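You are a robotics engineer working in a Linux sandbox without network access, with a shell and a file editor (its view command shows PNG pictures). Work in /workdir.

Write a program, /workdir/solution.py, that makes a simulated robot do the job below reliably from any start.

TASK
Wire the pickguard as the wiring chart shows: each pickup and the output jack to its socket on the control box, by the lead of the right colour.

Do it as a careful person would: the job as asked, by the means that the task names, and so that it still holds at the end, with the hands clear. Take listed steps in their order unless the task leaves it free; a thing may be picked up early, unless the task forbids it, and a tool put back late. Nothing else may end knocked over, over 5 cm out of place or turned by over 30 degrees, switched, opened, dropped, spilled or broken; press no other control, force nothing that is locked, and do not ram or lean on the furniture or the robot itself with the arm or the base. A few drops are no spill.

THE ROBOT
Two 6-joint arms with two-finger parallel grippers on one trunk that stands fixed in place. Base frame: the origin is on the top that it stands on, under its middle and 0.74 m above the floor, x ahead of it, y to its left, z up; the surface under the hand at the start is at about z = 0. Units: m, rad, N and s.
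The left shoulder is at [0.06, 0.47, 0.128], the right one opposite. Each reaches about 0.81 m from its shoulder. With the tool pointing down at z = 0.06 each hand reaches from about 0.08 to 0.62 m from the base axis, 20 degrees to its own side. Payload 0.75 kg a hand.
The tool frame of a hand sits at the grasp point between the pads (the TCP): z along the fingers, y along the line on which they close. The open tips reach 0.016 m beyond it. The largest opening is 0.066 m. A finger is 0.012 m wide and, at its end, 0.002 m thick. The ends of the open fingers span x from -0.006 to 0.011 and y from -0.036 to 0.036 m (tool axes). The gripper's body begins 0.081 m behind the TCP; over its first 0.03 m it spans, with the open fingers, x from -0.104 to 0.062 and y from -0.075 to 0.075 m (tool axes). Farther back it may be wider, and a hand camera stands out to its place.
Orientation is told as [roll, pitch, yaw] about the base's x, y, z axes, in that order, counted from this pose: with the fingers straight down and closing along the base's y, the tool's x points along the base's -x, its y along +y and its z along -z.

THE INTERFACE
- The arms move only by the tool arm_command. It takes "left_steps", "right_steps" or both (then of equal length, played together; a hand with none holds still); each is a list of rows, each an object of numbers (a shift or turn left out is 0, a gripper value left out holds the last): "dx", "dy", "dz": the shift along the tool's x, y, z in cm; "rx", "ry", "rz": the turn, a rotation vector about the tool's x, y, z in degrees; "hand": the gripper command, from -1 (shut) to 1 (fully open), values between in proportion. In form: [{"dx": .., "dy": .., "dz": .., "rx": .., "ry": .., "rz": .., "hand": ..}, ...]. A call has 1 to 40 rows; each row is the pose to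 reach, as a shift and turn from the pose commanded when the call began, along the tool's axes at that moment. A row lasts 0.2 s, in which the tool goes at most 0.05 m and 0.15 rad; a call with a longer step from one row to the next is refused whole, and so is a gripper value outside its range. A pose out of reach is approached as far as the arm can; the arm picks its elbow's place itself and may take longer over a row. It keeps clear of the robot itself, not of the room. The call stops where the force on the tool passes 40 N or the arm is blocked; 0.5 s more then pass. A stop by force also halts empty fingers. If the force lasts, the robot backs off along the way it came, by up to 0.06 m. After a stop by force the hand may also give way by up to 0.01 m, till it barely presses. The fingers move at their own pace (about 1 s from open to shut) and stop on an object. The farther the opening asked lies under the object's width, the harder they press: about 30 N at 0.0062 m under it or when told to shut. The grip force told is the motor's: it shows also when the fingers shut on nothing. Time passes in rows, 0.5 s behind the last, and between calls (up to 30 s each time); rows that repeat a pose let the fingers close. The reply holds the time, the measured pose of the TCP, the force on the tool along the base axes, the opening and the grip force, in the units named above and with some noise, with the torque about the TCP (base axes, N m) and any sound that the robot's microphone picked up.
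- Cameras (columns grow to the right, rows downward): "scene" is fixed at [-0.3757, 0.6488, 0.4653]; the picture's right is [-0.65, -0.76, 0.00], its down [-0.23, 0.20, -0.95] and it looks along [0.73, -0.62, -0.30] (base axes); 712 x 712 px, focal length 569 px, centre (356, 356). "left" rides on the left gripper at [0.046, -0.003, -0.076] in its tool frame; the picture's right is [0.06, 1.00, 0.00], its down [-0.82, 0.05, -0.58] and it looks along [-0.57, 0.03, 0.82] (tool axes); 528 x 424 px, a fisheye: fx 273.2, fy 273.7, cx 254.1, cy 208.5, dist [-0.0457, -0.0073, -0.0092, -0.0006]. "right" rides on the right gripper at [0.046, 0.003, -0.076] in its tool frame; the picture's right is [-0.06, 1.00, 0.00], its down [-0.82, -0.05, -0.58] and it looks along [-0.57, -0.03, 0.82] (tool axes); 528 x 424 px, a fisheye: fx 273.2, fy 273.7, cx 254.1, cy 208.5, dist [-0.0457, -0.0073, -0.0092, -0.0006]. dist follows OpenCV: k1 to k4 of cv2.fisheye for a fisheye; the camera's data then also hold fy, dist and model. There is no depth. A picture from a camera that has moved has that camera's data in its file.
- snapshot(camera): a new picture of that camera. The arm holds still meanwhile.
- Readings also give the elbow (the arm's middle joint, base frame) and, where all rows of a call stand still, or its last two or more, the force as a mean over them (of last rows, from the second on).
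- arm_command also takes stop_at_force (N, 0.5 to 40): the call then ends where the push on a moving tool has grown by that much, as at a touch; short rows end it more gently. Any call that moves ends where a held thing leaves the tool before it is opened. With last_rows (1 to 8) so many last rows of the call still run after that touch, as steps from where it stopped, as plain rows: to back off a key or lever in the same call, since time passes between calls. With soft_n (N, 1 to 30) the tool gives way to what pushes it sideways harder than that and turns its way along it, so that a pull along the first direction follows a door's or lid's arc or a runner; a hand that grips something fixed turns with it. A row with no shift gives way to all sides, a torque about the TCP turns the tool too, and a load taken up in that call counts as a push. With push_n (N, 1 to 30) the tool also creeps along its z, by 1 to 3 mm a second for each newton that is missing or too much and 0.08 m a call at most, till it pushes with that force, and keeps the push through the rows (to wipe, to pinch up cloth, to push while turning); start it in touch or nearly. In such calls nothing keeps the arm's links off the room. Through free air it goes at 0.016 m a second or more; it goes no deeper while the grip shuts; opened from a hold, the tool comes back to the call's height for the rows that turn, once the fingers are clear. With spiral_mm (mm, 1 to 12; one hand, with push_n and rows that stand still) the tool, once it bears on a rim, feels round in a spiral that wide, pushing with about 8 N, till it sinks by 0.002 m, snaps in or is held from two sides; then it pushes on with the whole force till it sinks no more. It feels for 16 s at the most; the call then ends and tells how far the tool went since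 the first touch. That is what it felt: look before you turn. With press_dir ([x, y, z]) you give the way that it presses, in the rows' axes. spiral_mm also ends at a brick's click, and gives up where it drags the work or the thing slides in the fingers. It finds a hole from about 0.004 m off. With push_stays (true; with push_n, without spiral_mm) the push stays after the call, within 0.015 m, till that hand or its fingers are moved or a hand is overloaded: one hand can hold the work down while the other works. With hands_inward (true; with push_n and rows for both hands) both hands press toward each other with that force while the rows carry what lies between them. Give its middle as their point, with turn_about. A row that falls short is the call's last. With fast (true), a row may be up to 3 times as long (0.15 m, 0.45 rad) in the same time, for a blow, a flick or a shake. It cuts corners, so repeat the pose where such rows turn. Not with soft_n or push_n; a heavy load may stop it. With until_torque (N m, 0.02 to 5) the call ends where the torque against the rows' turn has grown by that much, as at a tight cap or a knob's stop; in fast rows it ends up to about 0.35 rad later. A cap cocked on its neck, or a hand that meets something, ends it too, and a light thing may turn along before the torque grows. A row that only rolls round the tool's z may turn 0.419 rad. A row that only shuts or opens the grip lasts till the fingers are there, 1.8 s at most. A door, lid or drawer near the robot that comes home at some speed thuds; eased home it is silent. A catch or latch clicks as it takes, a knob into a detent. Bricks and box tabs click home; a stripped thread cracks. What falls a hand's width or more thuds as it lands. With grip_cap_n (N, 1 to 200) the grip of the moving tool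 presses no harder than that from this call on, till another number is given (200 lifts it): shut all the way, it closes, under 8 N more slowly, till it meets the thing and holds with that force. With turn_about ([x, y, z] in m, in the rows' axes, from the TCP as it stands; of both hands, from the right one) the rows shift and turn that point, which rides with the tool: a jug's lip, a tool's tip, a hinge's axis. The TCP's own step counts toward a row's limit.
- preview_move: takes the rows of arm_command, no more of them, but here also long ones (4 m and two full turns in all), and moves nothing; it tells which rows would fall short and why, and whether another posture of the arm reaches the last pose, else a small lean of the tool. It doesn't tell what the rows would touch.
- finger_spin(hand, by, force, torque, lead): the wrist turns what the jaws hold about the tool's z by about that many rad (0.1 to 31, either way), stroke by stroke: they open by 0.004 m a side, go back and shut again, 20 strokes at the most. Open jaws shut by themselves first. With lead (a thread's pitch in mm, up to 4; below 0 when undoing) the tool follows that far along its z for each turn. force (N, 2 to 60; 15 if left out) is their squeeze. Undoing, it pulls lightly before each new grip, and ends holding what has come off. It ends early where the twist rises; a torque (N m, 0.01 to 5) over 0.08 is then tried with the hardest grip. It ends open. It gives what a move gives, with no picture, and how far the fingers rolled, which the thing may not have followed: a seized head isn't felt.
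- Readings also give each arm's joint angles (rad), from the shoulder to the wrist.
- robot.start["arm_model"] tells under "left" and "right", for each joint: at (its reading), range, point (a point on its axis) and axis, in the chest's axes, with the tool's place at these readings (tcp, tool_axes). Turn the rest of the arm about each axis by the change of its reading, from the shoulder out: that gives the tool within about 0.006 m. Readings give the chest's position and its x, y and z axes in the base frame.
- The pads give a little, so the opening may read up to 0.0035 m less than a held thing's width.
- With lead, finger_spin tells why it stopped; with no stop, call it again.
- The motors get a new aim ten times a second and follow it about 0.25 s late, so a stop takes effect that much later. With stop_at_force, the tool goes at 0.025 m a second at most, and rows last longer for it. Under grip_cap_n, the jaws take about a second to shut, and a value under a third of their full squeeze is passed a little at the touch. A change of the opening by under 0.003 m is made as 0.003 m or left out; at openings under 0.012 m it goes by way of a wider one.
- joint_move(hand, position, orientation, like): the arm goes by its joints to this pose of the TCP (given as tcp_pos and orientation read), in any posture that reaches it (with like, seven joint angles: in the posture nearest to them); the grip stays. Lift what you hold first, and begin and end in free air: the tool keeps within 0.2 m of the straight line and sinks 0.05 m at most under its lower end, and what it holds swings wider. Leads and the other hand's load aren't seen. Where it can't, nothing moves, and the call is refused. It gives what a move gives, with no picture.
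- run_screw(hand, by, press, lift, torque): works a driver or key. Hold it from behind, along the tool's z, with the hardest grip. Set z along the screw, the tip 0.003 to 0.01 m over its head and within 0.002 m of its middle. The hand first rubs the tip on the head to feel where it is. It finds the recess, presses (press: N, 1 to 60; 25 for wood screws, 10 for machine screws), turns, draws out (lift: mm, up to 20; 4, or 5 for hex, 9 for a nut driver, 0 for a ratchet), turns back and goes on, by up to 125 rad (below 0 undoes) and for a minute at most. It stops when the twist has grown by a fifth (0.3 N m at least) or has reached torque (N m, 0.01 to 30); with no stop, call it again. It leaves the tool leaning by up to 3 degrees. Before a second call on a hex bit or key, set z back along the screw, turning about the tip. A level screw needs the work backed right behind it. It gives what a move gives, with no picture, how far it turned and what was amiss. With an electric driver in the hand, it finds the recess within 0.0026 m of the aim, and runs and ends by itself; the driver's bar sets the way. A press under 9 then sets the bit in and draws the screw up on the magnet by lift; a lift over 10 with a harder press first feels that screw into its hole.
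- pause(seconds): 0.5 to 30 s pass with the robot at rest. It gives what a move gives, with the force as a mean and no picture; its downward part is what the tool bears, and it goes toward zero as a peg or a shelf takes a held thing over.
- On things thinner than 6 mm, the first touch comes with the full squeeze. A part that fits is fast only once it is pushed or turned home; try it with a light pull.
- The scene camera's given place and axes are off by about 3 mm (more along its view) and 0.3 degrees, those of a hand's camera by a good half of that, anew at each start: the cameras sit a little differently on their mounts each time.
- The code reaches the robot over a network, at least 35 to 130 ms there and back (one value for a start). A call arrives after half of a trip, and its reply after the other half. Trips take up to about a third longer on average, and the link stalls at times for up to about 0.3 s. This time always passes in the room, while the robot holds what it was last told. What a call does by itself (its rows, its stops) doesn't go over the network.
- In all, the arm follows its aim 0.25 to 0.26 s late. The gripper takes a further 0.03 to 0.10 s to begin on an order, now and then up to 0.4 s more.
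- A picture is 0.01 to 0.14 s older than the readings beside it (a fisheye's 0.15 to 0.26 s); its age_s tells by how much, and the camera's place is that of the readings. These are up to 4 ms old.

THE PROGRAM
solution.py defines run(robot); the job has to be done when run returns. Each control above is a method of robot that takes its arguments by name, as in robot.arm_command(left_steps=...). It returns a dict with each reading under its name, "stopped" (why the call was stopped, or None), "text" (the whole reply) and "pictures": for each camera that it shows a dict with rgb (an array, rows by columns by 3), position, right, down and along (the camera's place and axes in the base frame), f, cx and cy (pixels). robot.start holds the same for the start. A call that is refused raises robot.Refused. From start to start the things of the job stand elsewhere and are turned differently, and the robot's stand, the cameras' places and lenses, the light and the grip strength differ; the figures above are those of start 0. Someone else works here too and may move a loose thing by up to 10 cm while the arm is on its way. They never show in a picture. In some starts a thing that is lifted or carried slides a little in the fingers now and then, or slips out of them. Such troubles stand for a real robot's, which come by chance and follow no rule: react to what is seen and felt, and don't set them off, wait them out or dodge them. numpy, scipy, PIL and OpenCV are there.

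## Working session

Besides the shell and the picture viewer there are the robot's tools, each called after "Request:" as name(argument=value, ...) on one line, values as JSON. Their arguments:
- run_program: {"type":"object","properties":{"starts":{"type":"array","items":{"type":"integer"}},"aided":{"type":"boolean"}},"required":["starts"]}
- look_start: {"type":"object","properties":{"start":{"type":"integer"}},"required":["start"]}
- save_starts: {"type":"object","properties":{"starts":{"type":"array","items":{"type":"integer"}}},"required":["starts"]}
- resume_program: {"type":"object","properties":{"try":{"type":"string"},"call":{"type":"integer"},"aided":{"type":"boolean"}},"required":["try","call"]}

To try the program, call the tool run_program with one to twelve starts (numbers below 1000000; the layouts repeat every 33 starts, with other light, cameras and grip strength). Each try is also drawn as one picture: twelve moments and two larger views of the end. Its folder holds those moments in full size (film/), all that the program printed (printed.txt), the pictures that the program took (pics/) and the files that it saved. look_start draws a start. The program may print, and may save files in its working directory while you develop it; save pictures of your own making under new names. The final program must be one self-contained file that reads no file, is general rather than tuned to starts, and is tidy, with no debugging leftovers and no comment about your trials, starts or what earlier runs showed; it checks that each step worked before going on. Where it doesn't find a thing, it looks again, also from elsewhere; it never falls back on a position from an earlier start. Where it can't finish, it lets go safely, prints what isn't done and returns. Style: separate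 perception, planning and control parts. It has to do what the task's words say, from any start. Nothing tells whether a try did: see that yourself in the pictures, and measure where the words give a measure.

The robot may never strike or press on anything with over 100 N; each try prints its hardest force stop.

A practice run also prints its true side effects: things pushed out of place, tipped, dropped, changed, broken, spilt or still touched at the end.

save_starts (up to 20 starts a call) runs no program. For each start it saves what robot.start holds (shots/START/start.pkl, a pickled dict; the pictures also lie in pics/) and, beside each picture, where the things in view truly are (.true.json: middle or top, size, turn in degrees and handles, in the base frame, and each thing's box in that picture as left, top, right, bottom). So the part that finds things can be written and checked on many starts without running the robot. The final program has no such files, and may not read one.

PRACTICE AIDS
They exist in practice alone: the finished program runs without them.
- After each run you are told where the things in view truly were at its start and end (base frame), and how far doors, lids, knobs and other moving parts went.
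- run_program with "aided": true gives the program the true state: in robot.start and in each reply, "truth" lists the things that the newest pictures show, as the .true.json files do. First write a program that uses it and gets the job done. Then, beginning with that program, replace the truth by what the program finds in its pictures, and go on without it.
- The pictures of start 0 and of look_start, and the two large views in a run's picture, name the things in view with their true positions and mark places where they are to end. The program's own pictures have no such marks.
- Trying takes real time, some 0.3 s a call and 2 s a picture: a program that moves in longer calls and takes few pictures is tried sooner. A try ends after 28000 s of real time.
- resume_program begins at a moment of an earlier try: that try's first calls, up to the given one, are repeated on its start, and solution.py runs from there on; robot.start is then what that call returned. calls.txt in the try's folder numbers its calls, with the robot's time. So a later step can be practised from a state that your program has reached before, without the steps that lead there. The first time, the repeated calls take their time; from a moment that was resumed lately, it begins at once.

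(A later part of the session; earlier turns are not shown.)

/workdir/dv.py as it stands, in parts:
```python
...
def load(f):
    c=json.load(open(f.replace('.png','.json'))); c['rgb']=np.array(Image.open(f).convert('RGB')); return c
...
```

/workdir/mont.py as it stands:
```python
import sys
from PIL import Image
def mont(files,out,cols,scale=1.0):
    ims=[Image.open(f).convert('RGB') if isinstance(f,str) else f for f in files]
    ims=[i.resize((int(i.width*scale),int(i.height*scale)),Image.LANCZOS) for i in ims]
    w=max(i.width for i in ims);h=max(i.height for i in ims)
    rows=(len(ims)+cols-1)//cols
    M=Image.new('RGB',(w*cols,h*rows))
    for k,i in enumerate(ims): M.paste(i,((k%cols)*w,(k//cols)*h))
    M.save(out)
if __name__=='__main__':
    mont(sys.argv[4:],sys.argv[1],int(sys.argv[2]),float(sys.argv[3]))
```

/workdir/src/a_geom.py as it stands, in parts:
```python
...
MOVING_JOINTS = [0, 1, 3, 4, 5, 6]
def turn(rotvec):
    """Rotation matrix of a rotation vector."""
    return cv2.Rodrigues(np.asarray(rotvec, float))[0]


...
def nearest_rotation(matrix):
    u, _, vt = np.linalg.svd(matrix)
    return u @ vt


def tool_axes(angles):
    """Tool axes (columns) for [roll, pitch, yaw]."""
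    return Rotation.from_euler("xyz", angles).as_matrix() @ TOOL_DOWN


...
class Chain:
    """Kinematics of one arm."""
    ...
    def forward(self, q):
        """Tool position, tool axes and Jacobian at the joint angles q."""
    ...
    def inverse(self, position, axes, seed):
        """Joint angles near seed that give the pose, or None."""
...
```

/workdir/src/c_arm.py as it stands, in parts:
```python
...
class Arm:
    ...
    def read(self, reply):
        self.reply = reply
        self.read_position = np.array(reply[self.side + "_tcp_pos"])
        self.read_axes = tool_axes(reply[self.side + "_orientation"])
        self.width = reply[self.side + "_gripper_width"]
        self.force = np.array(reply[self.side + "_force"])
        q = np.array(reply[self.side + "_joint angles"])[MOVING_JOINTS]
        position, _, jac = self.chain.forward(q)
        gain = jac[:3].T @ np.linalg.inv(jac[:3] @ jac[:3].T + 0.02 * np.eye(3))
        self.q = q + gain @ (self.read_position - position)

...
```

```bash
cd /workdir && cut -c1-200 runs/012_start0/trace.txt | sed 's/None \[\] \[\]//' | awk '/snap/{printf " %s\n", substr($0,index($0,"([")); next}{printf "%s", $0; if ($0 !~ /push|pull/) printf "\n"}'
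```

```text
[2] mv [ 244.32 -152.34   60.  ] err [0.27 2.05 1.94] [-5.51 -8.93 11.17] calls 2 F [ 2.2  3.2 -4.5] 0.03 None
[8] mv [ 244.32 -152.34   30.  ] err [0.61 0.23 0.11] [ 2.44 -0.81 -2.92] calls 6 F [-3.5 -3.9 -0.1] 0.03 None
[9] mv [ 244.32 -152.34   18.  ] err [-0.1  -0.09  0.08] [-5.11  3.48  6.5 ] calls 1 F [0.4 1.2 4. ] 0.03 None
[11] mv [ 244.32 -152.34   80.  ] err [ 0.37 -0.65 -1.1 ] [ 0.35  1.18 -3.71] calls 1 F [-0.1  0.9 -6.2] 0.009 None
[12] mv [ 341.48 -105.43   90.4 ] err [-0.59  1.1  -3.43] [-4.44  6.81  2.78] calls 1 F [-7.  -8.3 -1.5] 0.009 None
[13] mv [ 349.47 -104.94   50.7 ] err [ 0.22 -2.29  0.99] [-0.5   4.11  2.36] calls 1 F [1.7 0.7 3.6] 0.009 None
[14] g [-38.85  -0.06   9.78]
[15] g [-33.51   0.15  10.9 ]
[16] g [-27.28   0.52   9.58]
 ([0.377, -0.106, 0.038], -90.0, 90)]
[18]   push F 0 [-25.43   1.13  10.59] ang [-2.31 -3.51 13.2 ] Fr [-8.2 -8.8  0. ]  ([0.379, -0.105, 0.039], -90.0, 90)]
[20]   push F 0 [-23.12   1.31  10.34] ang [-2.51 -3.03 13.68] Fr [-9.1 -8.2 -0.6]  ([0.381, -0.105, 0.039], -90.0, 90)]
[22]   push F 0 [-22.95   1.25  10.1 ] ang [-7.08  0.87 13.41] Fr [-10.1  -9.4   1.3]  ([0.381, -0.105, 0.038], -90.0, 90)]
[24]   push F 1.5 [-22.84   1.33  10.26] ang [-6.25  6.43 12.68] Fr [-9.6 -7.6  2.2]  ([0.381, -0.105, 0.038], -90.0, 90)]
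[26]   push F 3.0 [-22.7    1.57  10.16] ang [-4.08  7.16 11.25] Fr [-8.1 -5.5  4.1]  ([0.381, -0.105, 0.038], -91.0, 90)]
[28]   push F 4.5 [-20.04   0.87  10.4 ] ang [-1.37  1.04 12.37] Fr [-13.2  -9.5  -1. ]  ([0.384, -0.106, 0.038], -91.0, 90)]
[30]   push F 4.5 [-16.77   0.84  10.33] ang [-0.47 -2.84 10.12] Fr [-14.3 -10.7  -1.6]  ([0.387, -0.106, 0.038], -91.0, 91)]
[32]   push F 4.5 [-16.14   0.99  10.51] ang [-2.74 -0.26  9.05] Fr [-17.2 -11.7  -0.8]  ([0.388, -0.106, 0.038], -91.0, 90)]
[34]   push F 6.0 [-15.22   0.96  10.22] ang [-3.75  0.91  9.49] Fr [-17.1 -11.5   0.3]  ([0.389, -0.106, 0.038], -91.0, 90)]
[36]   push F 6.0 [-15.06   1.04  10.24] ang [-3.36  0.5   9.38] Fr [-18.5 -12.7   2.1]  ([0.389, -0.106, 0.038], -91.0, 90)]
[38]   push F 7.5 [-14.5    1.12  10.42] ang [-6.7   3.18  8.82] Fr [-23.9 -15.7   0.1]  ([0.389, -0.106, 0.038], -91.0, 90)]
 [40]   push F 9.0 [-10.37   1.02  10.47] ang [-3.92 -2.09 14.06] Fr [-18.2 -10.4  -0.3] None ['heard: snap'] ['heard']
 ([0.393, -0.106, 0.038], -90.0, 91)]
[42]   push F 9.0 [-10.25   1.07  10.57] ang [-3.59  0.65 12.26] Fr [-26.7 -17.    0.9]  ([0.394, -0.106, 0.038], -91.0, 90)]
[44]   push F 10.5 [-10.28   1.13  10.52] ang [-4.31  1.41 12.33] Fr [-27.7 -17.1   0.5]  ([0.394, -0.106, 0.038], -91.0, 90)]
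[46]   push F 12.0 [-9.81  1.21 10.54] ang [-4.56 -0.89 13.14] Fr [-21.7  -9.6   3.2]  ([0.394, -0.106, 0.038], -91.0, 90)]
[48]   push F 13.5 [-8.17  1.   10.46] ang [-3.41 -2.26 10.58] Fr [-30.4 -18.2   0.7]  ([0.394, -0.106, 0.038], -91.0, 90)]
 ([0.393, -0.106, 0.039], -90.0, 90)]
[52]   pull F 0.0 [-7.84  0.6  10.46] ang [-6.02  0.17 15.55] Fr [ 8.6  7.6 -3.9]  ([0.393, -0.106, 0.039], -90.0, 90)]
[54]   pull F -1.5 [-7.92  0.55 10.33] ang [-3.16 -2.49 11.6 ] Fr [12.5 11.2 -2.7]  ([0.393, -0.106, 0.038], -90.0, 90)]
[56]   pull F -3.0 [-7.92  0.36 10.37] ang [-2.16 -3.5  15.39] Fr [ 9.   4.1 -7.5]  ([0.393, -0.106, 0.039], -90.0, 90)]
[58]   pull F -4.5 [-8.17  0.23 10.35] ang [ 0.51 -5.94 16.55] Fr [17.  13.5 -2.4]  ([0.393, -0.106, 0.038], -90.0, 90)]
[60]   pull F -6.0 [-10.53   0.09  10.4 ] ang [-0.77  1.88 13.2 ] Fr [ 9.2  4.6 -4.1]  ([0.391, -0.106, 0.039], -90.0, 90)]
[62]   pull F -7.5 [-16.79   0.48  10.7 ] ang [-7.6  17.2  11.04] Fr [ 6.8  1.6 -0.6]  ([0.382, -0.106, 0.039], -90.0, 89)]
```

```bash
cd /workdir
python3 - <<'E'
import json,glob,numpy as np,pickle
for s in range(33):
    T={}
    for f in glob.glob(f'/workdir/shots/{s}/pics/*.true.json'):
        d=json.load(open(f)); d=d if isinstance(d,list) else d.get('things',d)
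        for t in d:
            T[(t['name'],tuple(t['centre']))]=t
    out=[]
    for col in ('white','yellow','blue','red'):
        P=[t for (n,c),t in T.items() if n==col+' plug']
        o=''
        for t in P:
            c=t['centre']; r=np.hypot(c[0]-.06,c[1]+.47)
            o+=' (%d,%d,%d %d°%s%s)'%(c[0]*1000,c[1]*1000,c[2]*1000,t['yaw']+90,' t%d'%t['tilt'] if abs(t.get('tilt',90)-90)>1 else '',' r%d'%(r*1000) if r>.57 or r<.2 else '')
        out.append(col[0]+o)
    print(s,' '.join(out))
E
```

```text
0 w (191,35,5 198°) (178,75,5 197°) y (226,-45,5 123°) (261,-22,5 123°) b (245,-151,5 63°) (282,-170,5 63°) r (203,-461,5 150° r143) (224,-425,5 150° r170)
1 w (391,183,5 198° r732) (377,223,5 198° r762) y (232,-63,5 115°) (270,-45,5 115°) b (248,-303,5 111°) (288,-288,5 111°) r (237,-499,5 205° r179) (219,-461,5 205° r159)
2 w (167,23,5 173°) (172,65,5 173°) y (206,-50,5 73°) (246,-63,5 73°) b (249,-297,5 60°) (286,-318,5 60°) r (413,-500,5 190°) (405,-458,5 190°)
3 w (274,69,5 189° r579) (267,110,5 189° r615) y (244,-59,5 70°) (283,-73,5 70°) b (216,-316,5 106°) (257,-304,5 106°) r (331,-536,5 175°) (334,-495,5 175°)
4 w (164,-4,5 203°) (147,34,5 203°) y (246,-74,5 68°) (285,-89,5 68°) b (198,-222,5 84°) (240,-226,5 84°) r (296,-420,5 213°) (272,-385,5 213°)
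5 w (285,99,5 207° r611) (266,136,5 207° r640) y (196,-16,5 73°) b (210,-238,5 75°) (250,-249,5 75°) r (223,-546,5 174° r179) (228,-504,5 174° r171)
6 w (200,54,5 153°) (219,91,5 153° r583) y (200,-37,5 72°) (239,-50,5 72°) b (239,-212,5 72°) (279,-225,5 72°) r (230,-510,5 207° r174) (211,-473,5 207° r151)
7 w (169,-14,5 213°) (146,21,5 213°) y (242,-121,5 122°) (277,-99,5 122°) b (198,-242,5 93°) (240,-240,5 93°) r (242,-522,5 174° r189) (246,-480,5 174° r186)
8 w (334,79,5 203° r613) (318,118,5 202° r642) y (136,-146,5 77°) (177,-156,5 77°) b (203,-320,5 123°) (239,-298,5 123°) r (254,-478,5 205° r194) (236,-440,5 205° r178)
9 w (269,143,5 190° r647) (262,184,5 190° r684) y (237,-1,5 55°) (271,-25,5 55°) b (230,-292,5 123°) (266,-269,5 123°) r (402,-503,5 202°) (386,-464,5 202°)
10 w (373,180,5 191° r721) (364,221,5 191° r754) y (228,8,5 128°) (261,34,5 128°) b (199,-185,5 87°) (241,-187,5 87°) r (246,-456,5 158° r186) (262,-417,5 158°)
11 w (325,172,5 214° r694) (301,207,5 214° r718) y (163,-35,5 51°) (195,-62,5 51°) b (230,-223,5 61°) (267,-244,5 61°) r (287,-465,5 186°) (282,-423,5 186°)
12 w (356,115,5 188° r655) (351,157,5 188° r691) y (120,-152,5 126°) (154,-128,5 126°) b (208,-313,5 91°) (250,-312,5 91°) r (220,-550,5 197° r178) (208,-510,5 197° r153)
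13 w (147,-35,5 161°) (161,5,5 161°) y (248,-163,5 119°) (285,-142,5 119°) b (237,-349,5 106°) (278,-337,5 106°) r (279,-488,5 161°) (293,-448,5 161°)
14 w (351,150,5 217° r684) (325,183,5 217° r704) y (155,-68,5 113°) (194,-52,5 113°) b (253,-243,5 89°) (295,-243,5 89°) r (220,-463,5 153° r160) (239,-425,5 153° r184)
15 w (195,97,5 192° r582) (186,138,5 192° r620) y (171,19,5 99°) (212,26,5 99°) b (255,-328,5 102°) (296,-319,5 102°) r (322,-462,5 214°) (299,-428,5 212° t88)
16 w (159,114,5 159° r592) (174,153,5 159° r633) y (193,13,5 61°) (229,-7,5 61°) b (193,-231,5 65°) (231,-249,5 65°) r (203,-431,5 182° r148) (201,-389,5 182° r162)
17 w (311,149,5 211° r667) (290,186,5 211° r695) y (248,10,5 89°) (290,9,5 89°) b (243,-170,5 110°) (283,-156,5 110°) r (366,-504,5 189°) (359,-462,5 189°)
18 w (388,134,5 148° r687) (411,170,5 148° r729) y (156,-67,5 121°) (192,-45,5 121°) b (222,-174,5 77°) (262,-184,5 77°) r (180,-405,5 211° r136) (158,-369,5 211° r140)
19 w (193,124,5 220° r608) (166,157,5 220° r635) y (204,66,5 67°) (243,49,5 67°) b (234,-266,5 90°) (276,-267,5 90°) r (243,-460,5 151° r183) (263,-423,5 151°)
20 w (184,111,5 206° r594) (166,149,5 206° r628) y (160,-104,5 125°) (195,-80,5 125°) b (231,-245,5 62°) (268,-264,5 62°) r (238,-450,5 145° r179) (262,-415,5 145°)
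21 w (154,6,5 207°) (135,44,5 207°) y (154,-75,5 98°) (196,-69,5 98°) b (253,-176,5 68°) (292,-192,5 68°) r (154,-365,5 189° r140) (147,-324,5 189° r169)
22 w (222,148,5 170° r638) (229,189,5 170° r680) y (228,-68,5 60°) (264,-90,5 60°) b (196,-162,5 83° t88) (238,-168,5 82°) r (366,-464,5 145°) (390,-429,5 145°)
23 w (388,94,5 168° r652) (396,136,5 168° r692) y (246,55,5 117°) (284,74,5 117° r588) b (217,-222,5 129°) (250,-196,5 129°) r (201,-365,5 196° r175) (189,-324,5 196° r194)
24 w (374,194,5 191° r734) (366,235,5 191° r768) y (168,-61,5 64°) (206,-79,5 64°) b (219,-187,5 107°) (259,-175,5 107°) r (208,-424,5 193° r154) (198,-383,5 193° r163)
25 w (258,119,5 193° r621) (248,159,5 193° r656) y (188,-51,5 65°) (226,-69,5 65°) b (250,-309,5 83°) (292,-316,5 88°) r (173,-389,5 155° r139) (197,-346,5 147° t88 r184)
26 w (273,92,5 164° r601) (285,133,5 164° r643) y (179,-93,5 88°) (221,-94,5 88°) b (219,-223,5 75°) (259,-234,5 75°) r (228,-546,5 154° r184) (246,-508,5 154° r189)
27 w (262,165,5 155° r666) (280,203,5 155° r708) y (203,13,5 94°) b (252,-238,5 99°) (294,-232,5 99°) r (249,-495,5 176° r190) (252,-453,5 176° r192)
28 w (208,123,5 160° r611) (222,162,5 160° r652) y (164,-27,5 66°) (203,-44,5 66°) b (187,-186,5 106°) (227,-175,5 106°) r (325,-462,5 216°) (300,-428,5 216°)
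29 w (186,-8,5 197°) (174,32,5 197°) y (258,-84,5 87°) (300,-86,5 87°) b (242,-237,5 101°) (284,-230,5 100°) r (220,-470,5 143° r160) (245,-436,5 143° r188)
30 w (245,152,5 151° r648) (265,189,5 151° r690) y (190,-13,5 93°) (232,-10,5 93°) b (203,-249,5 98°) (245,-243,5 98°) r (279,-467,5 167°) (289,-426,5 167°)
31 w (200,135,5 198° r620) (187,175,5 198° r657) y (203,33,5 122°) (238,56,5 122°) b (227,-242,5 79°) (269,-250,5 79°) r (179,-371,5 172° r154) (185,-328,5 172° r189)
32 w (350,131,5 206° r667) (332,169,5 206° r694) y (159,-51,5 113°) (198,-35,5 113°) b (254,-241,5 114°) (293,-224,5 114°) r (158,-367,5 176° r142) (161,-325,5 176° r176)
```

```bash
cd /workdir && python3 mont.py v/m.png 6 0.5 $(ls runs/006_start3/pics/*right.png | head -27) && grep -n "views\|VIEWS\|for " runs/006_start3/solution.py | tail -12
```

```text
17:        for i in list(range(1,n+1))+[n]*hold:
20:            row={k_:float(x) for k_,x in row.items()}
39:    for p,o in [((0.30,-0.30,0.2),(0,0,0)),((0.22,-0.40,0.15),(0,0,0.5)),((0.18,-0.25,0.15),(0,0,0)),((0.18,-0.1,0.12),(0,0,-0.3)),((0.25,0.02,0.12),(0,0,-0.6)),
44:    for ax in ['dx','dy','dz']:
45:        for sg in [-1]*6+[1]*12+[-1]*6:
50:    for p,o in [((0.3,0.2,0.2),(0,0,-0.8)),((0.3,0.05,0.2),(0,0,0)),((0.3,-0.03,0.15),(0,0,-0.5)),((0.36,0.0,0.1),(0,0,0)),((0.38,0.1,0.12),(0,0,-1.57)),((0.42,0.05,0.16),(0,0,-2.3)),((0.2,0.1,0.1),(0,0,-0.5)),((0.2,0.0,0.06),(0,0,0))]:
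52:    for t,r in b.log: r.pop('truth',None)
```

View /workdir/v/m.png

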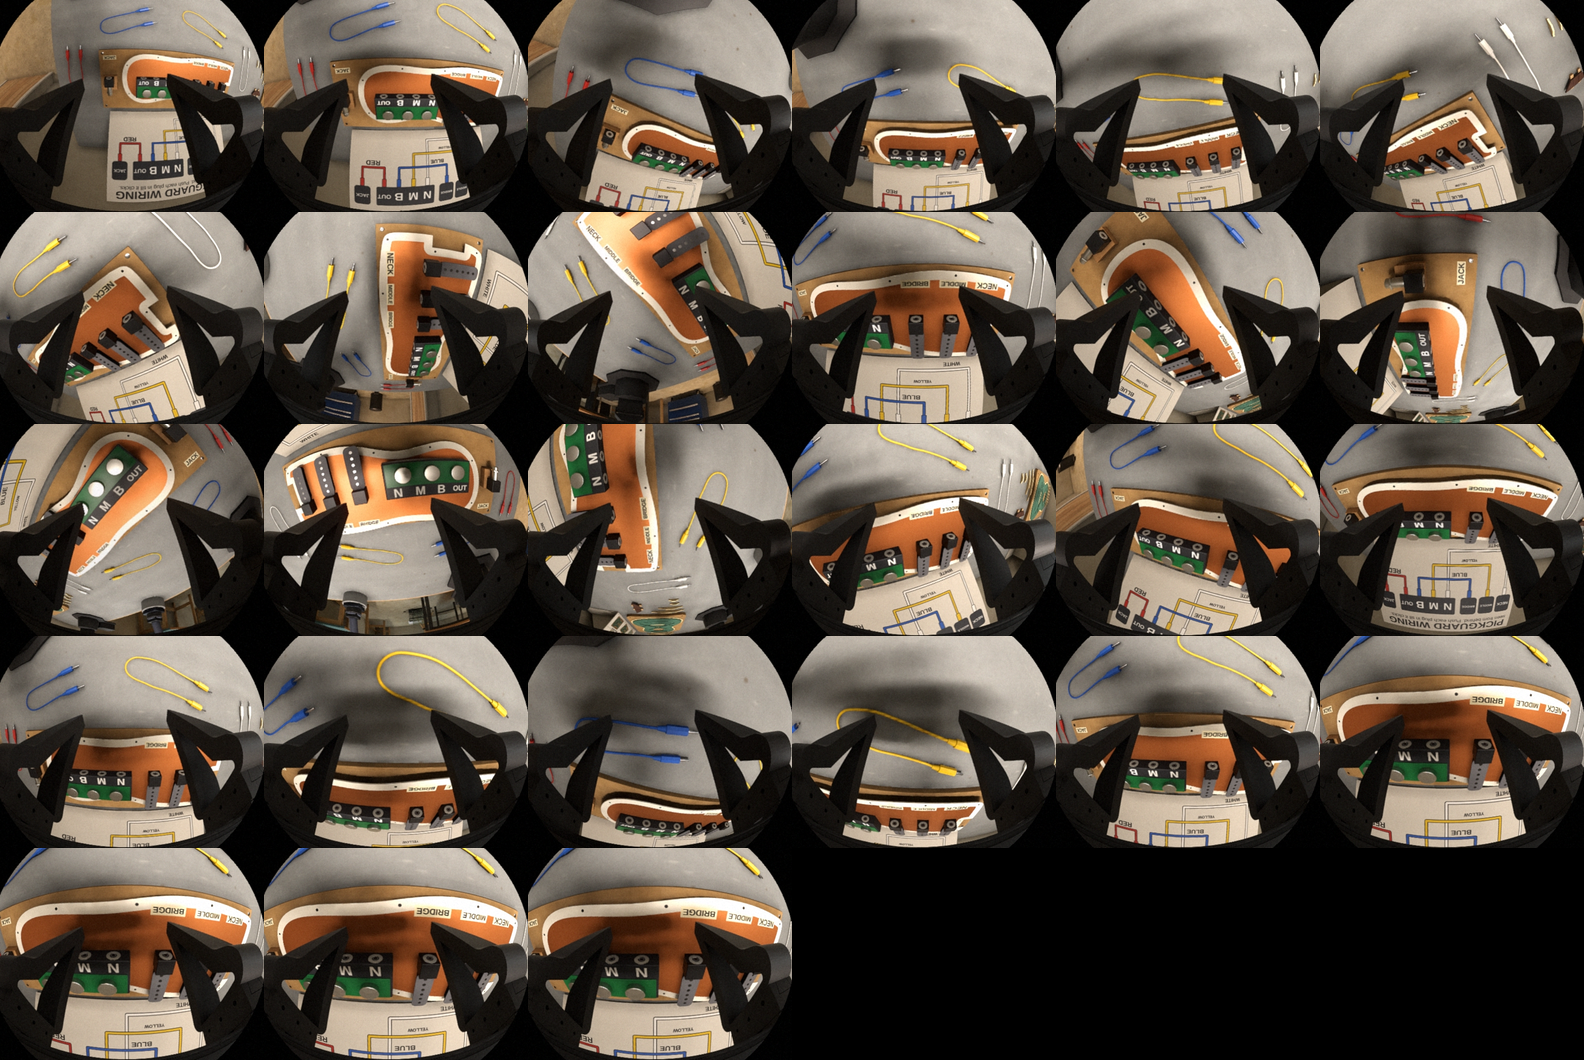

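View /workdir/v/mos.png

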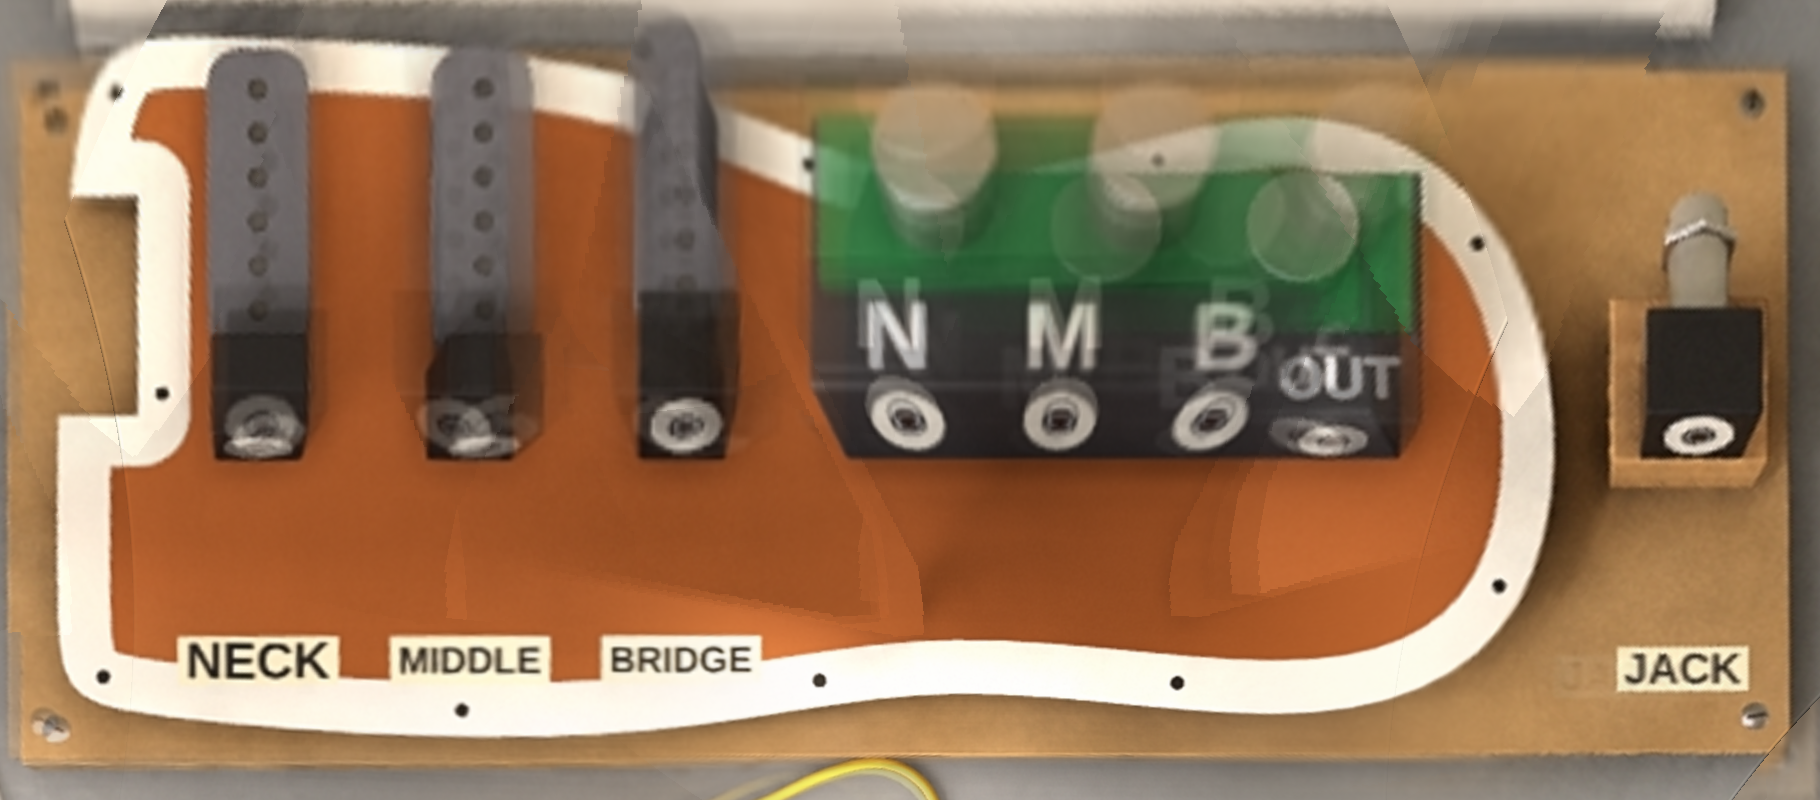

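```bash
cd /workdir && python3 mont.py v/m.png 6 0.5 $(for s in $(seq 0 29); do ls shots/$s/pics/*right.png; done)
```

```text
(no output)
```

View /workdir/v/m.png

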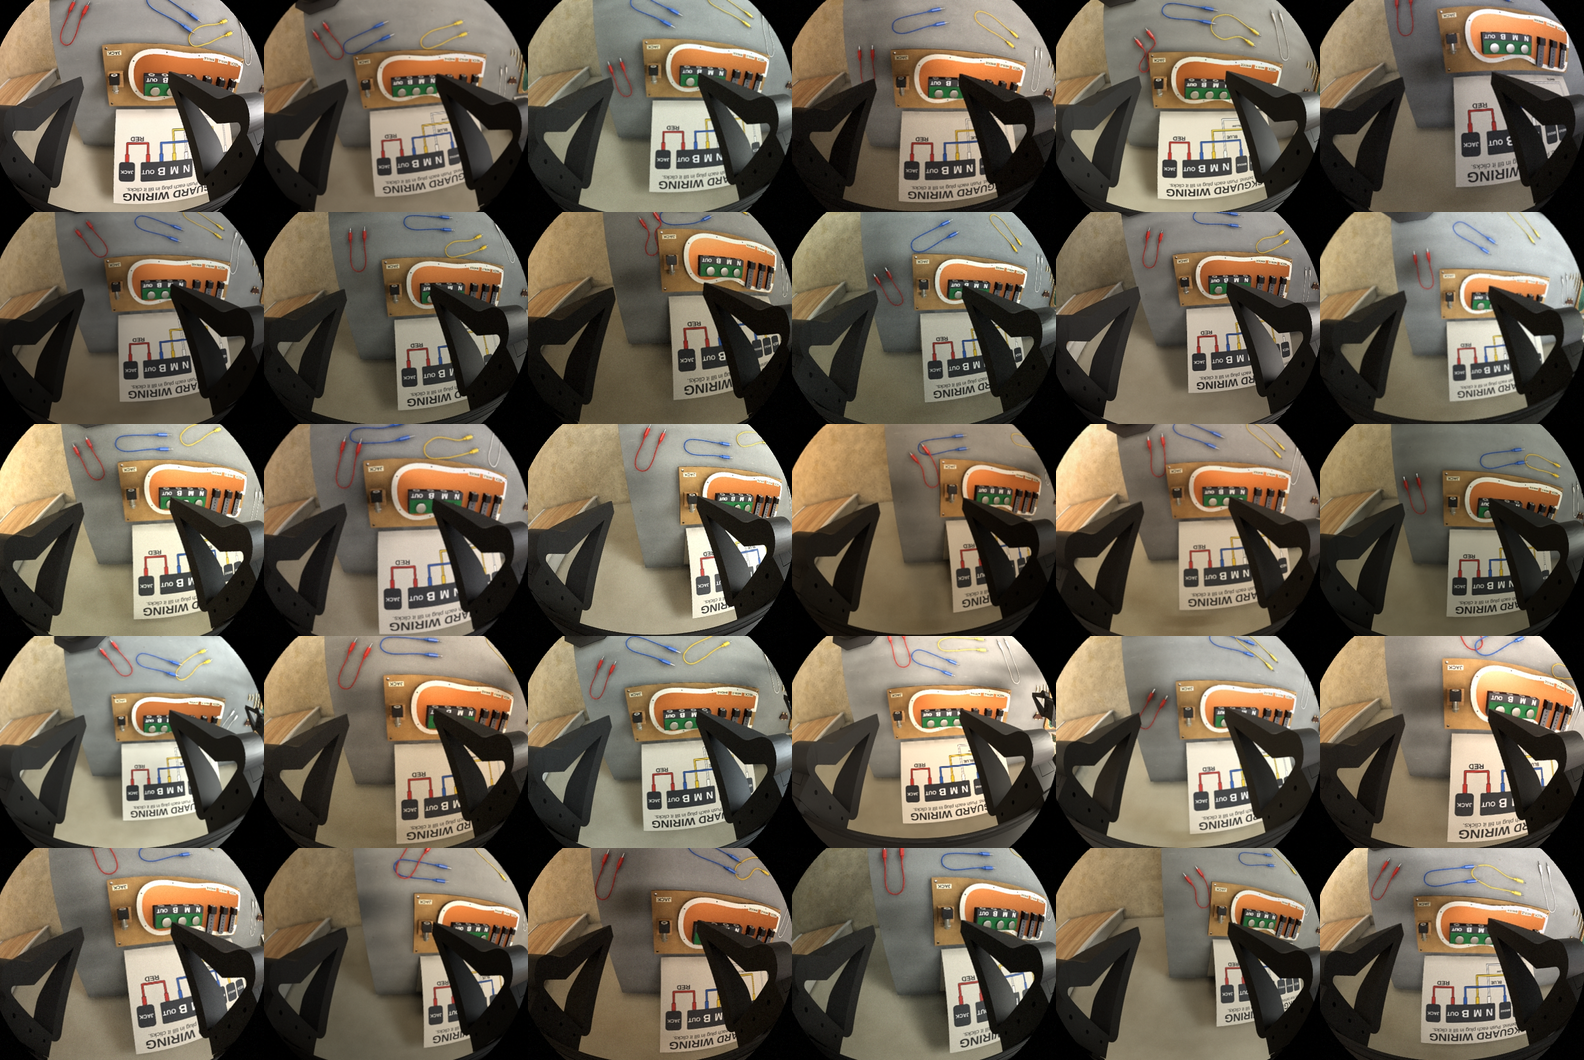

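```bash
cd /workdir && cat > cont.py <<'E'
import cv2,numpy as np
from scipy import ndimage
im=cv2.imread('v/mos.png').astype(np.float32); b=im[...,0]
def px(p): return np.array([(0.23-p[1])/0.00025,(0.115-p[0])/0.00025])
def bd(c): return np.array([0.115-c[1]*0.00025,0.23-c[0]*0.00025])*1.004
# rough inner-edge guide in mosaic pixels (col,row)
G=np.array([(112,640),(200,663),(360,678),(480,682),(580,679),(700,668),(790,656),(880,644),(970,639),(1060,644),(1150,653),(1230,659),(1310,657),(1380,644),(1440,614),(1478,570),(1497,510),(1503,440),(1499,380),(1483,318),(1455,262),(1425,226)],float)
out=[]
for i,c in enumerate(G):
    t=G[min(i+1,len(G)-1)]-G[max(i-1,0)]; t/=np.linalg.norm(t); n=np.array([-t[1],t[0]])
    s=np.arange(-14,70,0.5); pts=c+s[:,None]*n
    v=ndimage.map_coordinates(b,[pts[:,1],pts[:,0]],order=1); g=ndimage.gaussian_filter1d(v,2,order=1)
    a=s[np.argmax(g[:56])]; o=s[100+np.argmin(g[100:])]
    print(i,(bd(c+a*n)*1000).round(1),'width',(o-a)*0.251, 'outer',(bd(c+o*n)*1000).round(1))
for row in (480,550,630): 
    g=ndimage.gaussian_filter1d(b[row,30:140],1,order=1); print(row,bd((30+np.argmax(g),row))*1000,bd((30+np.argmin(g),row))*1000)
for row in (220,300,370): 
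    g=ndimage.gaussian_filter1d(b[row,110:200],1,order=1); print(row,bd((110+np.argmax(g),row))*1000,bd((110+np.argmin(g),row))*1000)
for col in (165,200,330,400,560,610,740,790):
    g=ndimage.gaussian_filter1d(b[20:210,col],1,order=1); print(col,bd((col,20+np.argmax(g)))*1000,bd((col,20+np.argmin(g)))*1000)
E
python3 cont.py; python3 - <<'E'
import pickle,cv2,glob,numpy as np
L=pickle.load(open('/workdir/runs/006_start3/log.pkl','rb'))
print(len(L),[t for t,r in L[:8]])
S=pickle.load(open('/workdir/shots/3/start.pkl','rb')); print({k:(v if k!='rgb' else v.shape) for k,v in S['pictures']['right'].items()}); print(S['arm_model']['right']['range'])
ims=[]
for side in ('right','left'):
    m=np.stack([cv2.imread(f).max(2) for f in glob.glob(f'/workdir/shots/*/pics/*{side}.png')]).astype(np.float32)
    ims.append(np.percentile(m,35,axis=0))
cv2.imwrite('/workdir/v/m.png',cv2.resize(np.hstack(ims),None,fx=1.5,fy=1.5))
E
```

```text
0 [-45.1 202.8] width 16.064 outer [-60.6 206.8]
1 [-50.3 180.6] width 14.6835 outer [-64.8 182.8]
2 [-54.8 140.6] width 13.6795 outer [-68.5 141.5]
3 [-53.5 110.4] width 15.9385 outer [-69.4 110.5]
4 [-55.2  85.3] width 13.6795 outer [-68.9  84.5]
5 [-51.6  55.3] width 14.6835 outer [-66.2  53.7]
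6 [-49.2  32.6] width 13.554 outer [-62.6  30.8]
7 [-46.3  10. ] width 13.554 outer [-59.8   8.8]
8 [-45.2 -12.5] width 13.4285 outer [-58.6 -12.5]
9 [-46.1 -35.1] width 13.554 outer [-59.6 -34.1]
10 [-48.2 -57.8] width 13.554 outer [-61.7 -56.6]
11 [-49.8 -77.8] width 13.4285 outer [-63.2 -77.5]
12 [-49.8 -97.9] width 13.303 outer [-63.1 -99.3]
13 [ -46.7 -115.6] width 13.052 outer [ -59.1 -119.7]
14 [ -38.8 -130.6] width 13.052 outer [ -49.2 -138.5]
15 [ -27.4 -139.6] width 13.303 outer [ -33.8 -151.3]
16 [ -12.5 -144.3] width 13.052 outer [ -14.9 -157.2]
17 [   5. -146.] width 12.9265 outer [   4.8 -158.9]
18 [  20.  -145.1] width 12.801 outer [  22.1 -157.7]
19 [  35.6 -141.2] width 12.801 outer [  40.1 -153.2]
20 [  49.9 -134.6] width 12.55 outer [  56.6 -145.2]
21 [  59.1 -127.2] width 12.55 outer [  67.2 -136.9]
480 [ -5.02  216.613] [ -5.02  203.561]
550 [-22.59  216.864] [-22.59  203.561]
630 [-42.67  216.362] [-42.67 203.31]
220 [ 60.24  196.533] [ 60.24  183.481]
300 [ 40.16  196.784] [ 40.16  183.481]
370 [ 22.59  196.533] [ 22.59  183.481]
165 [ 78.563 189.505] [ 93.372 189.505]
200 [105.922 180.72 ] [ 93.623 180.72 ]
330 [105.169 148.09 ] [ 92.368 148.09 ]
400 [104.165 130.52 ] [ 91.615 130.52 ]
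560 [99.647 90.36 ] [87.097 90.36 ]
610 [97.639 77.81 ] [84.336 77.81 ]
740 [86.846 45.18 ] [73.543 45.18 ]
790 [82.328 32.63 ] [68.523 32.63 ]
139 ['go', 'go', 'snap', 'go', 'snap', 'go', 'snap', 'go']
{'position': array([ 0.2635, -0.3524,  0.3717]), 'right': array([ 0.0567,  0.9984, -0.0071]), 'down': array([ 0.8228, -0.0428,  0.5667]), 'along': array([ 0.5654, -0.038 , -0.8239]), 'f': 273.2, 'cx': 254.1, 'cy': 208.5, 'fy': 273.7, 'dist': array([-0.0457, -0.0073, -0.0092, -0.0006]), 'model': 'fisheye', 'age_s': 0.258, 'rgb': (424, 528, 3)}
[[-3.05433, 3.05433], [-1.81514, 1.22173], [0.0, 0.0], [0.03491, 3.10669], [-3.05433, 3.05433], [-1.8326, 2.19911], [-3.05433, 3.05433]][ WARN:0@1.403] global loadsave.cpp:1063 imwrite_ Unsupported depth image for selected encoder is fallbacked to CV_8U.
```

View /workdir/v/m.png

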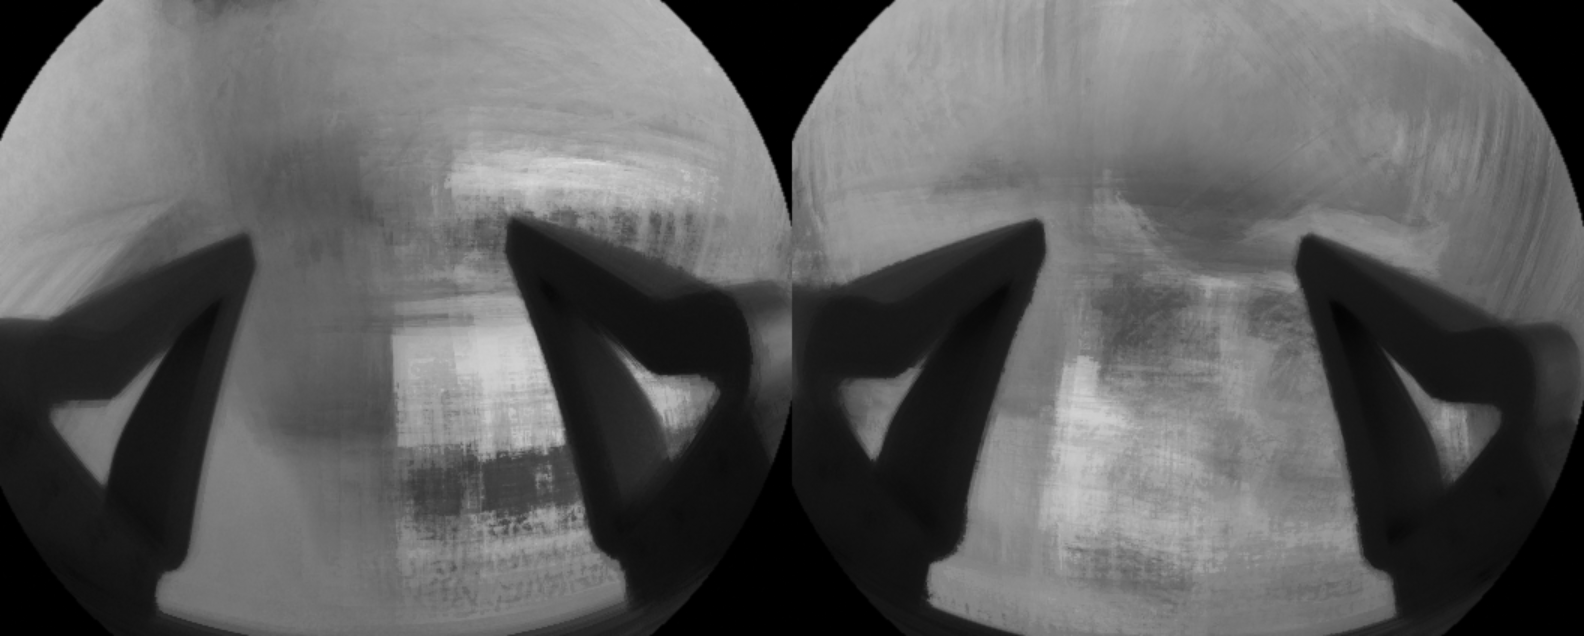

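```bash
cd /workdir && cat > src/b_view.py <<'E'


# ============================================================================
# Perception: cameras
# ============================================================================

# A finger's outline as its camera sees it: tool x, distance out from the pad, tool z.
FINGER_OUTLINE = np.array([
    (0.006, 0.0, 0.016), (-0.005, 0.0, 0.016), (-0.012, 0.0, -0.036), (-0.06, 0.0, -0.09),
    (0.0, 0.08, -0.09), (0.014, 0.04, -0.045), (0.014, 0.010, -0.040), (0.009, 0.012, -0.020)])
FIELD_RADIUS = 262      # px
LOWEST_ROW = 385


class Hand:
    """Where one hand and its camera truly are, given the joint readings."""

    def __init__(self, start, side):
        self.side = side
        self.chain = Chain(start, side)
        picture = start["pictures"][side]
        self.focal = np.array([picture["f"], picture["fy"]])
        self.centre = np.array([picture["cx"], picture["cy"]])
        self.distortion = np.array(picture["dist"])
        axes = tool_axes(start[side + "_orientation"])
        self.mount = axes.T @ (np.array(picture["position"]) - start[side + "_tcp_pos"])
        self.mount_axes = axes.T @ self.given_axes(picture)
        # Joint offsets, shift and turn of the camera on its mount, and the px by which white things grow.
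        self.errors = np.zeros(13)

    @staticmethod
    def given_axes(picture):
        return nearest_rotation(np.array([picture["right"], picture["down"], picture["along"]]).T)

    @property
    def offset(self):
        return self.errors[:6]

    def joints_at(self, picture, seed):
        """The joint readings that belong to a picture."""
        axes = self.given_axes(picture) @ self.mount_axes.T
        q = self.chain.inverse(np.array(picture["position"]) - axes @ self.mount, axes, seed)
        return seed if q is None else q

    def camera_on_tool(self):
        return Camera(self, self.mount + self.errors[6:9], turn(self.errors[9:12]) @ self.mount_axes)

    def camera(self, q):
        position, axes, _ = self.chain.forward(q + self.offset)
        return self.camera_on_tool().carried(position, axes)


class Camera:
    """A hand's fisheye camera at a place."""

    def __init__(self, hand, position, axes):
        self.hand, self.position, self.axes = hand, position, axes

    def carried(self, position, axes):
        return Camera(self.hand, position + axes @ self.position, axes @ self.axes)

    def bend(self, angle):
        return 1 + np.polyval(np.r_[self.hand.distortion[::-1], 0], np.minimum(angle, 1.3) ** 2)

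    def project(self, points):
        local = (points - self.position) @ self.axes
        radius = np.hypot(local[..., 0], local[..., 1]) + 1e-12
        angle = np.arctan2(radius, local[..., 2])
        return local[..., :2] * (angle * self.bend(angle) / radius)[..., None] * self.hand.focal + self.hand.centre

    def rays(self, pixels):
        flat = (np.asarray(pixels, float) - self.hand.centre) / self.hand.focal
        radius = np.linalg.norm(flat, axis=-1) + 1e-12
        angle = radius
        for _ in range(10):
            angle = radius / self.bend(angle)
        return np.concatenate([flat * (np.sin(angle) / radius)[..., None], np.cos(angle)[..., None]], -1) @ self.axes.T


class View:
    """A hand camera's picture with the joint readings at which it was taken."""

    def __init__(self, hand, picture, seed, opening):
        self.hand = hand
        self.q = hand.joints_at(picture, seed)
        self.rgb = np.asarray(picture["rgb"], np.float32)
        self.free = self.unhidden(opening)

    @property
    def camera(self):
        return self.hand.camera(self.q)

    def unhidden(self, opening):
        """Mask of the pixels that show the room, not the fingers."""
        mask = np.zeros(self.rgb.shape[:2], np.uint8)
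        cv2.circle(mask, tuple(int(c) for c in self.hand.centre), FIELD_RADIUS, 1, -1)
        mask[LOWEST_ROW:] = 0
        for side in (-1, 1):
            outline = subdivided(np.vstack([FINGER_OUTLINE, FINGER_OUTLINE[:1]]), 0.004)
            outline[:, 1] = side * (outline[:, 1] + opening / 2)
            cv2.fillPoly(mask, [self.hand.camera_on_tool().project(outline).round().astype(np.int32)], 0)
        return cv2.erode(mask, np.ones((9, 9), np.uint8), borderValue=0).astype(np.float32)

    def shows(self, pixels):
        return sample(self.free, pixels) > 0.99

    def seen_from_above(self, points):
        """The colours at points of a level grid, and where they are known."""
        pixels = self.camera.project(points)
        return sample(self.rgb, pixels), self.shows(pixels)


def sample(image, pixels):
    """Values of an image at an array of (column, row) places; zero outside it."""
    flat = np.asarray(pixels, np.float32).reshape(-1, 2)
    padded = np.pad(flat, ((0, -len(flat) % 256), (0, 0))).reshape(-1, 256, 2)
    values = cv2.remap(image, padded, None, cv2.INTER_LINEAR)
    return values.reshape((-1,) + image.shape[2:])[:len(flat)].reshape(np.shape(pixels)[:-1] + image.shape[2:])


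def level_grid(low, high, z, pitch):
    """Points of a level grid; rows run along x, columns along y."""
    x, y = np.meshgrid(np.arange(low[0], high[0], pitch), np.arange(low[1], high[1], pitch), indexing="ij")
    return np.stack([x, y, np.full_like(x, z)], -1)


def subdivided(points, pitch):
    """Points along a polyline, about pitch apart."""
    length = np.r_[0, np.cumsum(np.linalg.norm(np.diff(points, axis=0), axis=1))]
    stations = np.linspace(0, length[-1], int(length[-1] / pitch) + 2)
    return np.stack([np.interp(stations, length, column) for column in points.T], -1)
E
cat > t1.py <<'E'
import pickle,glob
exec(open('src/a_geom.py').read()); exec(open('src/b_view.py').read())
np.set_printoptions(precision=4,suppress=True)
L=pickle.load(open('runs/012_start0/log.pkl','rb')); S=L[0][2]
H=Hand(S,'right'); c=H.camera_on_tool(); print(H.mount)
for uv,ax,v in [((166,157),2,.016),((170,177),2,.016),((342,146),2,.016),((337,168),2,.016),((125,372),1,-.033),((397,362),1,.033),((145,260),1,-.033),((105,385),1,-.033),((437,200),0,.014),((480,189),0,.014),((527,188),0,.014),((40,212),0,.014),((390,168),0,.01)]:
    r=c.rays(uv); print(uv,c.position+r*(v-c.position[ax])/r[ax])
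ims=[]
def q(r,side): return np.array(r[side+'_joint angles'])[MOVING_JOINTS]
for side,p,w,qq in [('right',S['pictures']['right'],.066,q(S,'right')),('left',S['pictures']['left'],.066,q(S,'left')),('right',L[17][2]['pictures']['right'],.009,q(L[16][2],'right'))]:
    v=View(Hand(S,side),p,qq,w); print(v.q-qq); im=v.rgb.copy(); im[v.free==0]=im[v.free==0]*[1,1,1]+[60,0,0]; ims.append(im.clip(0,255))
cv2.imwrite('v/m.png',np.hstack(ims)[...,::-1].astype(np.uint8))
E
python3 t1.py
```

```text
[ 0.0465  0.0024 -0.0767]
(166, 157) [ 0.0077 -0.0338  0.016 ]
(170, 177) [-0.0011 -0.034   0.016 ]
(342, 146) [0.0081 0.0333 0.016 ]
(337, 168) [-0.0012  0.032   0.016 ]
(125, 372) [-0.0134 -0.033  -0.0581]
(397, 362) [-0.0139  0.033  -0.0574]
(145, 260) [-0.0065 -0.033  -0.0245]
(105, 385) [-0.0059 -0.033  -0.0651]
(437, 200) [ 0.014   0.0454 -0.0306]
(480, 189) [ 0.014   0.0683 -0.0261]
(527, 188) [ 0.014   0.1091 -0.0257]
(40, 212) [ 0.014  -0.0653 -0.0264]
(390, 168) [ 0.01    0.0433 -0.0062]
[ 0.0004 -0.0004  0.0007 -0.0005 -0.0013  0.0009]
[-0.0016 -0.0003  0.0008 -0.      0.001  -0.0011]
[ 0.001  -0.0002  0.0007  0.0006  0.0008  0.0014]
```

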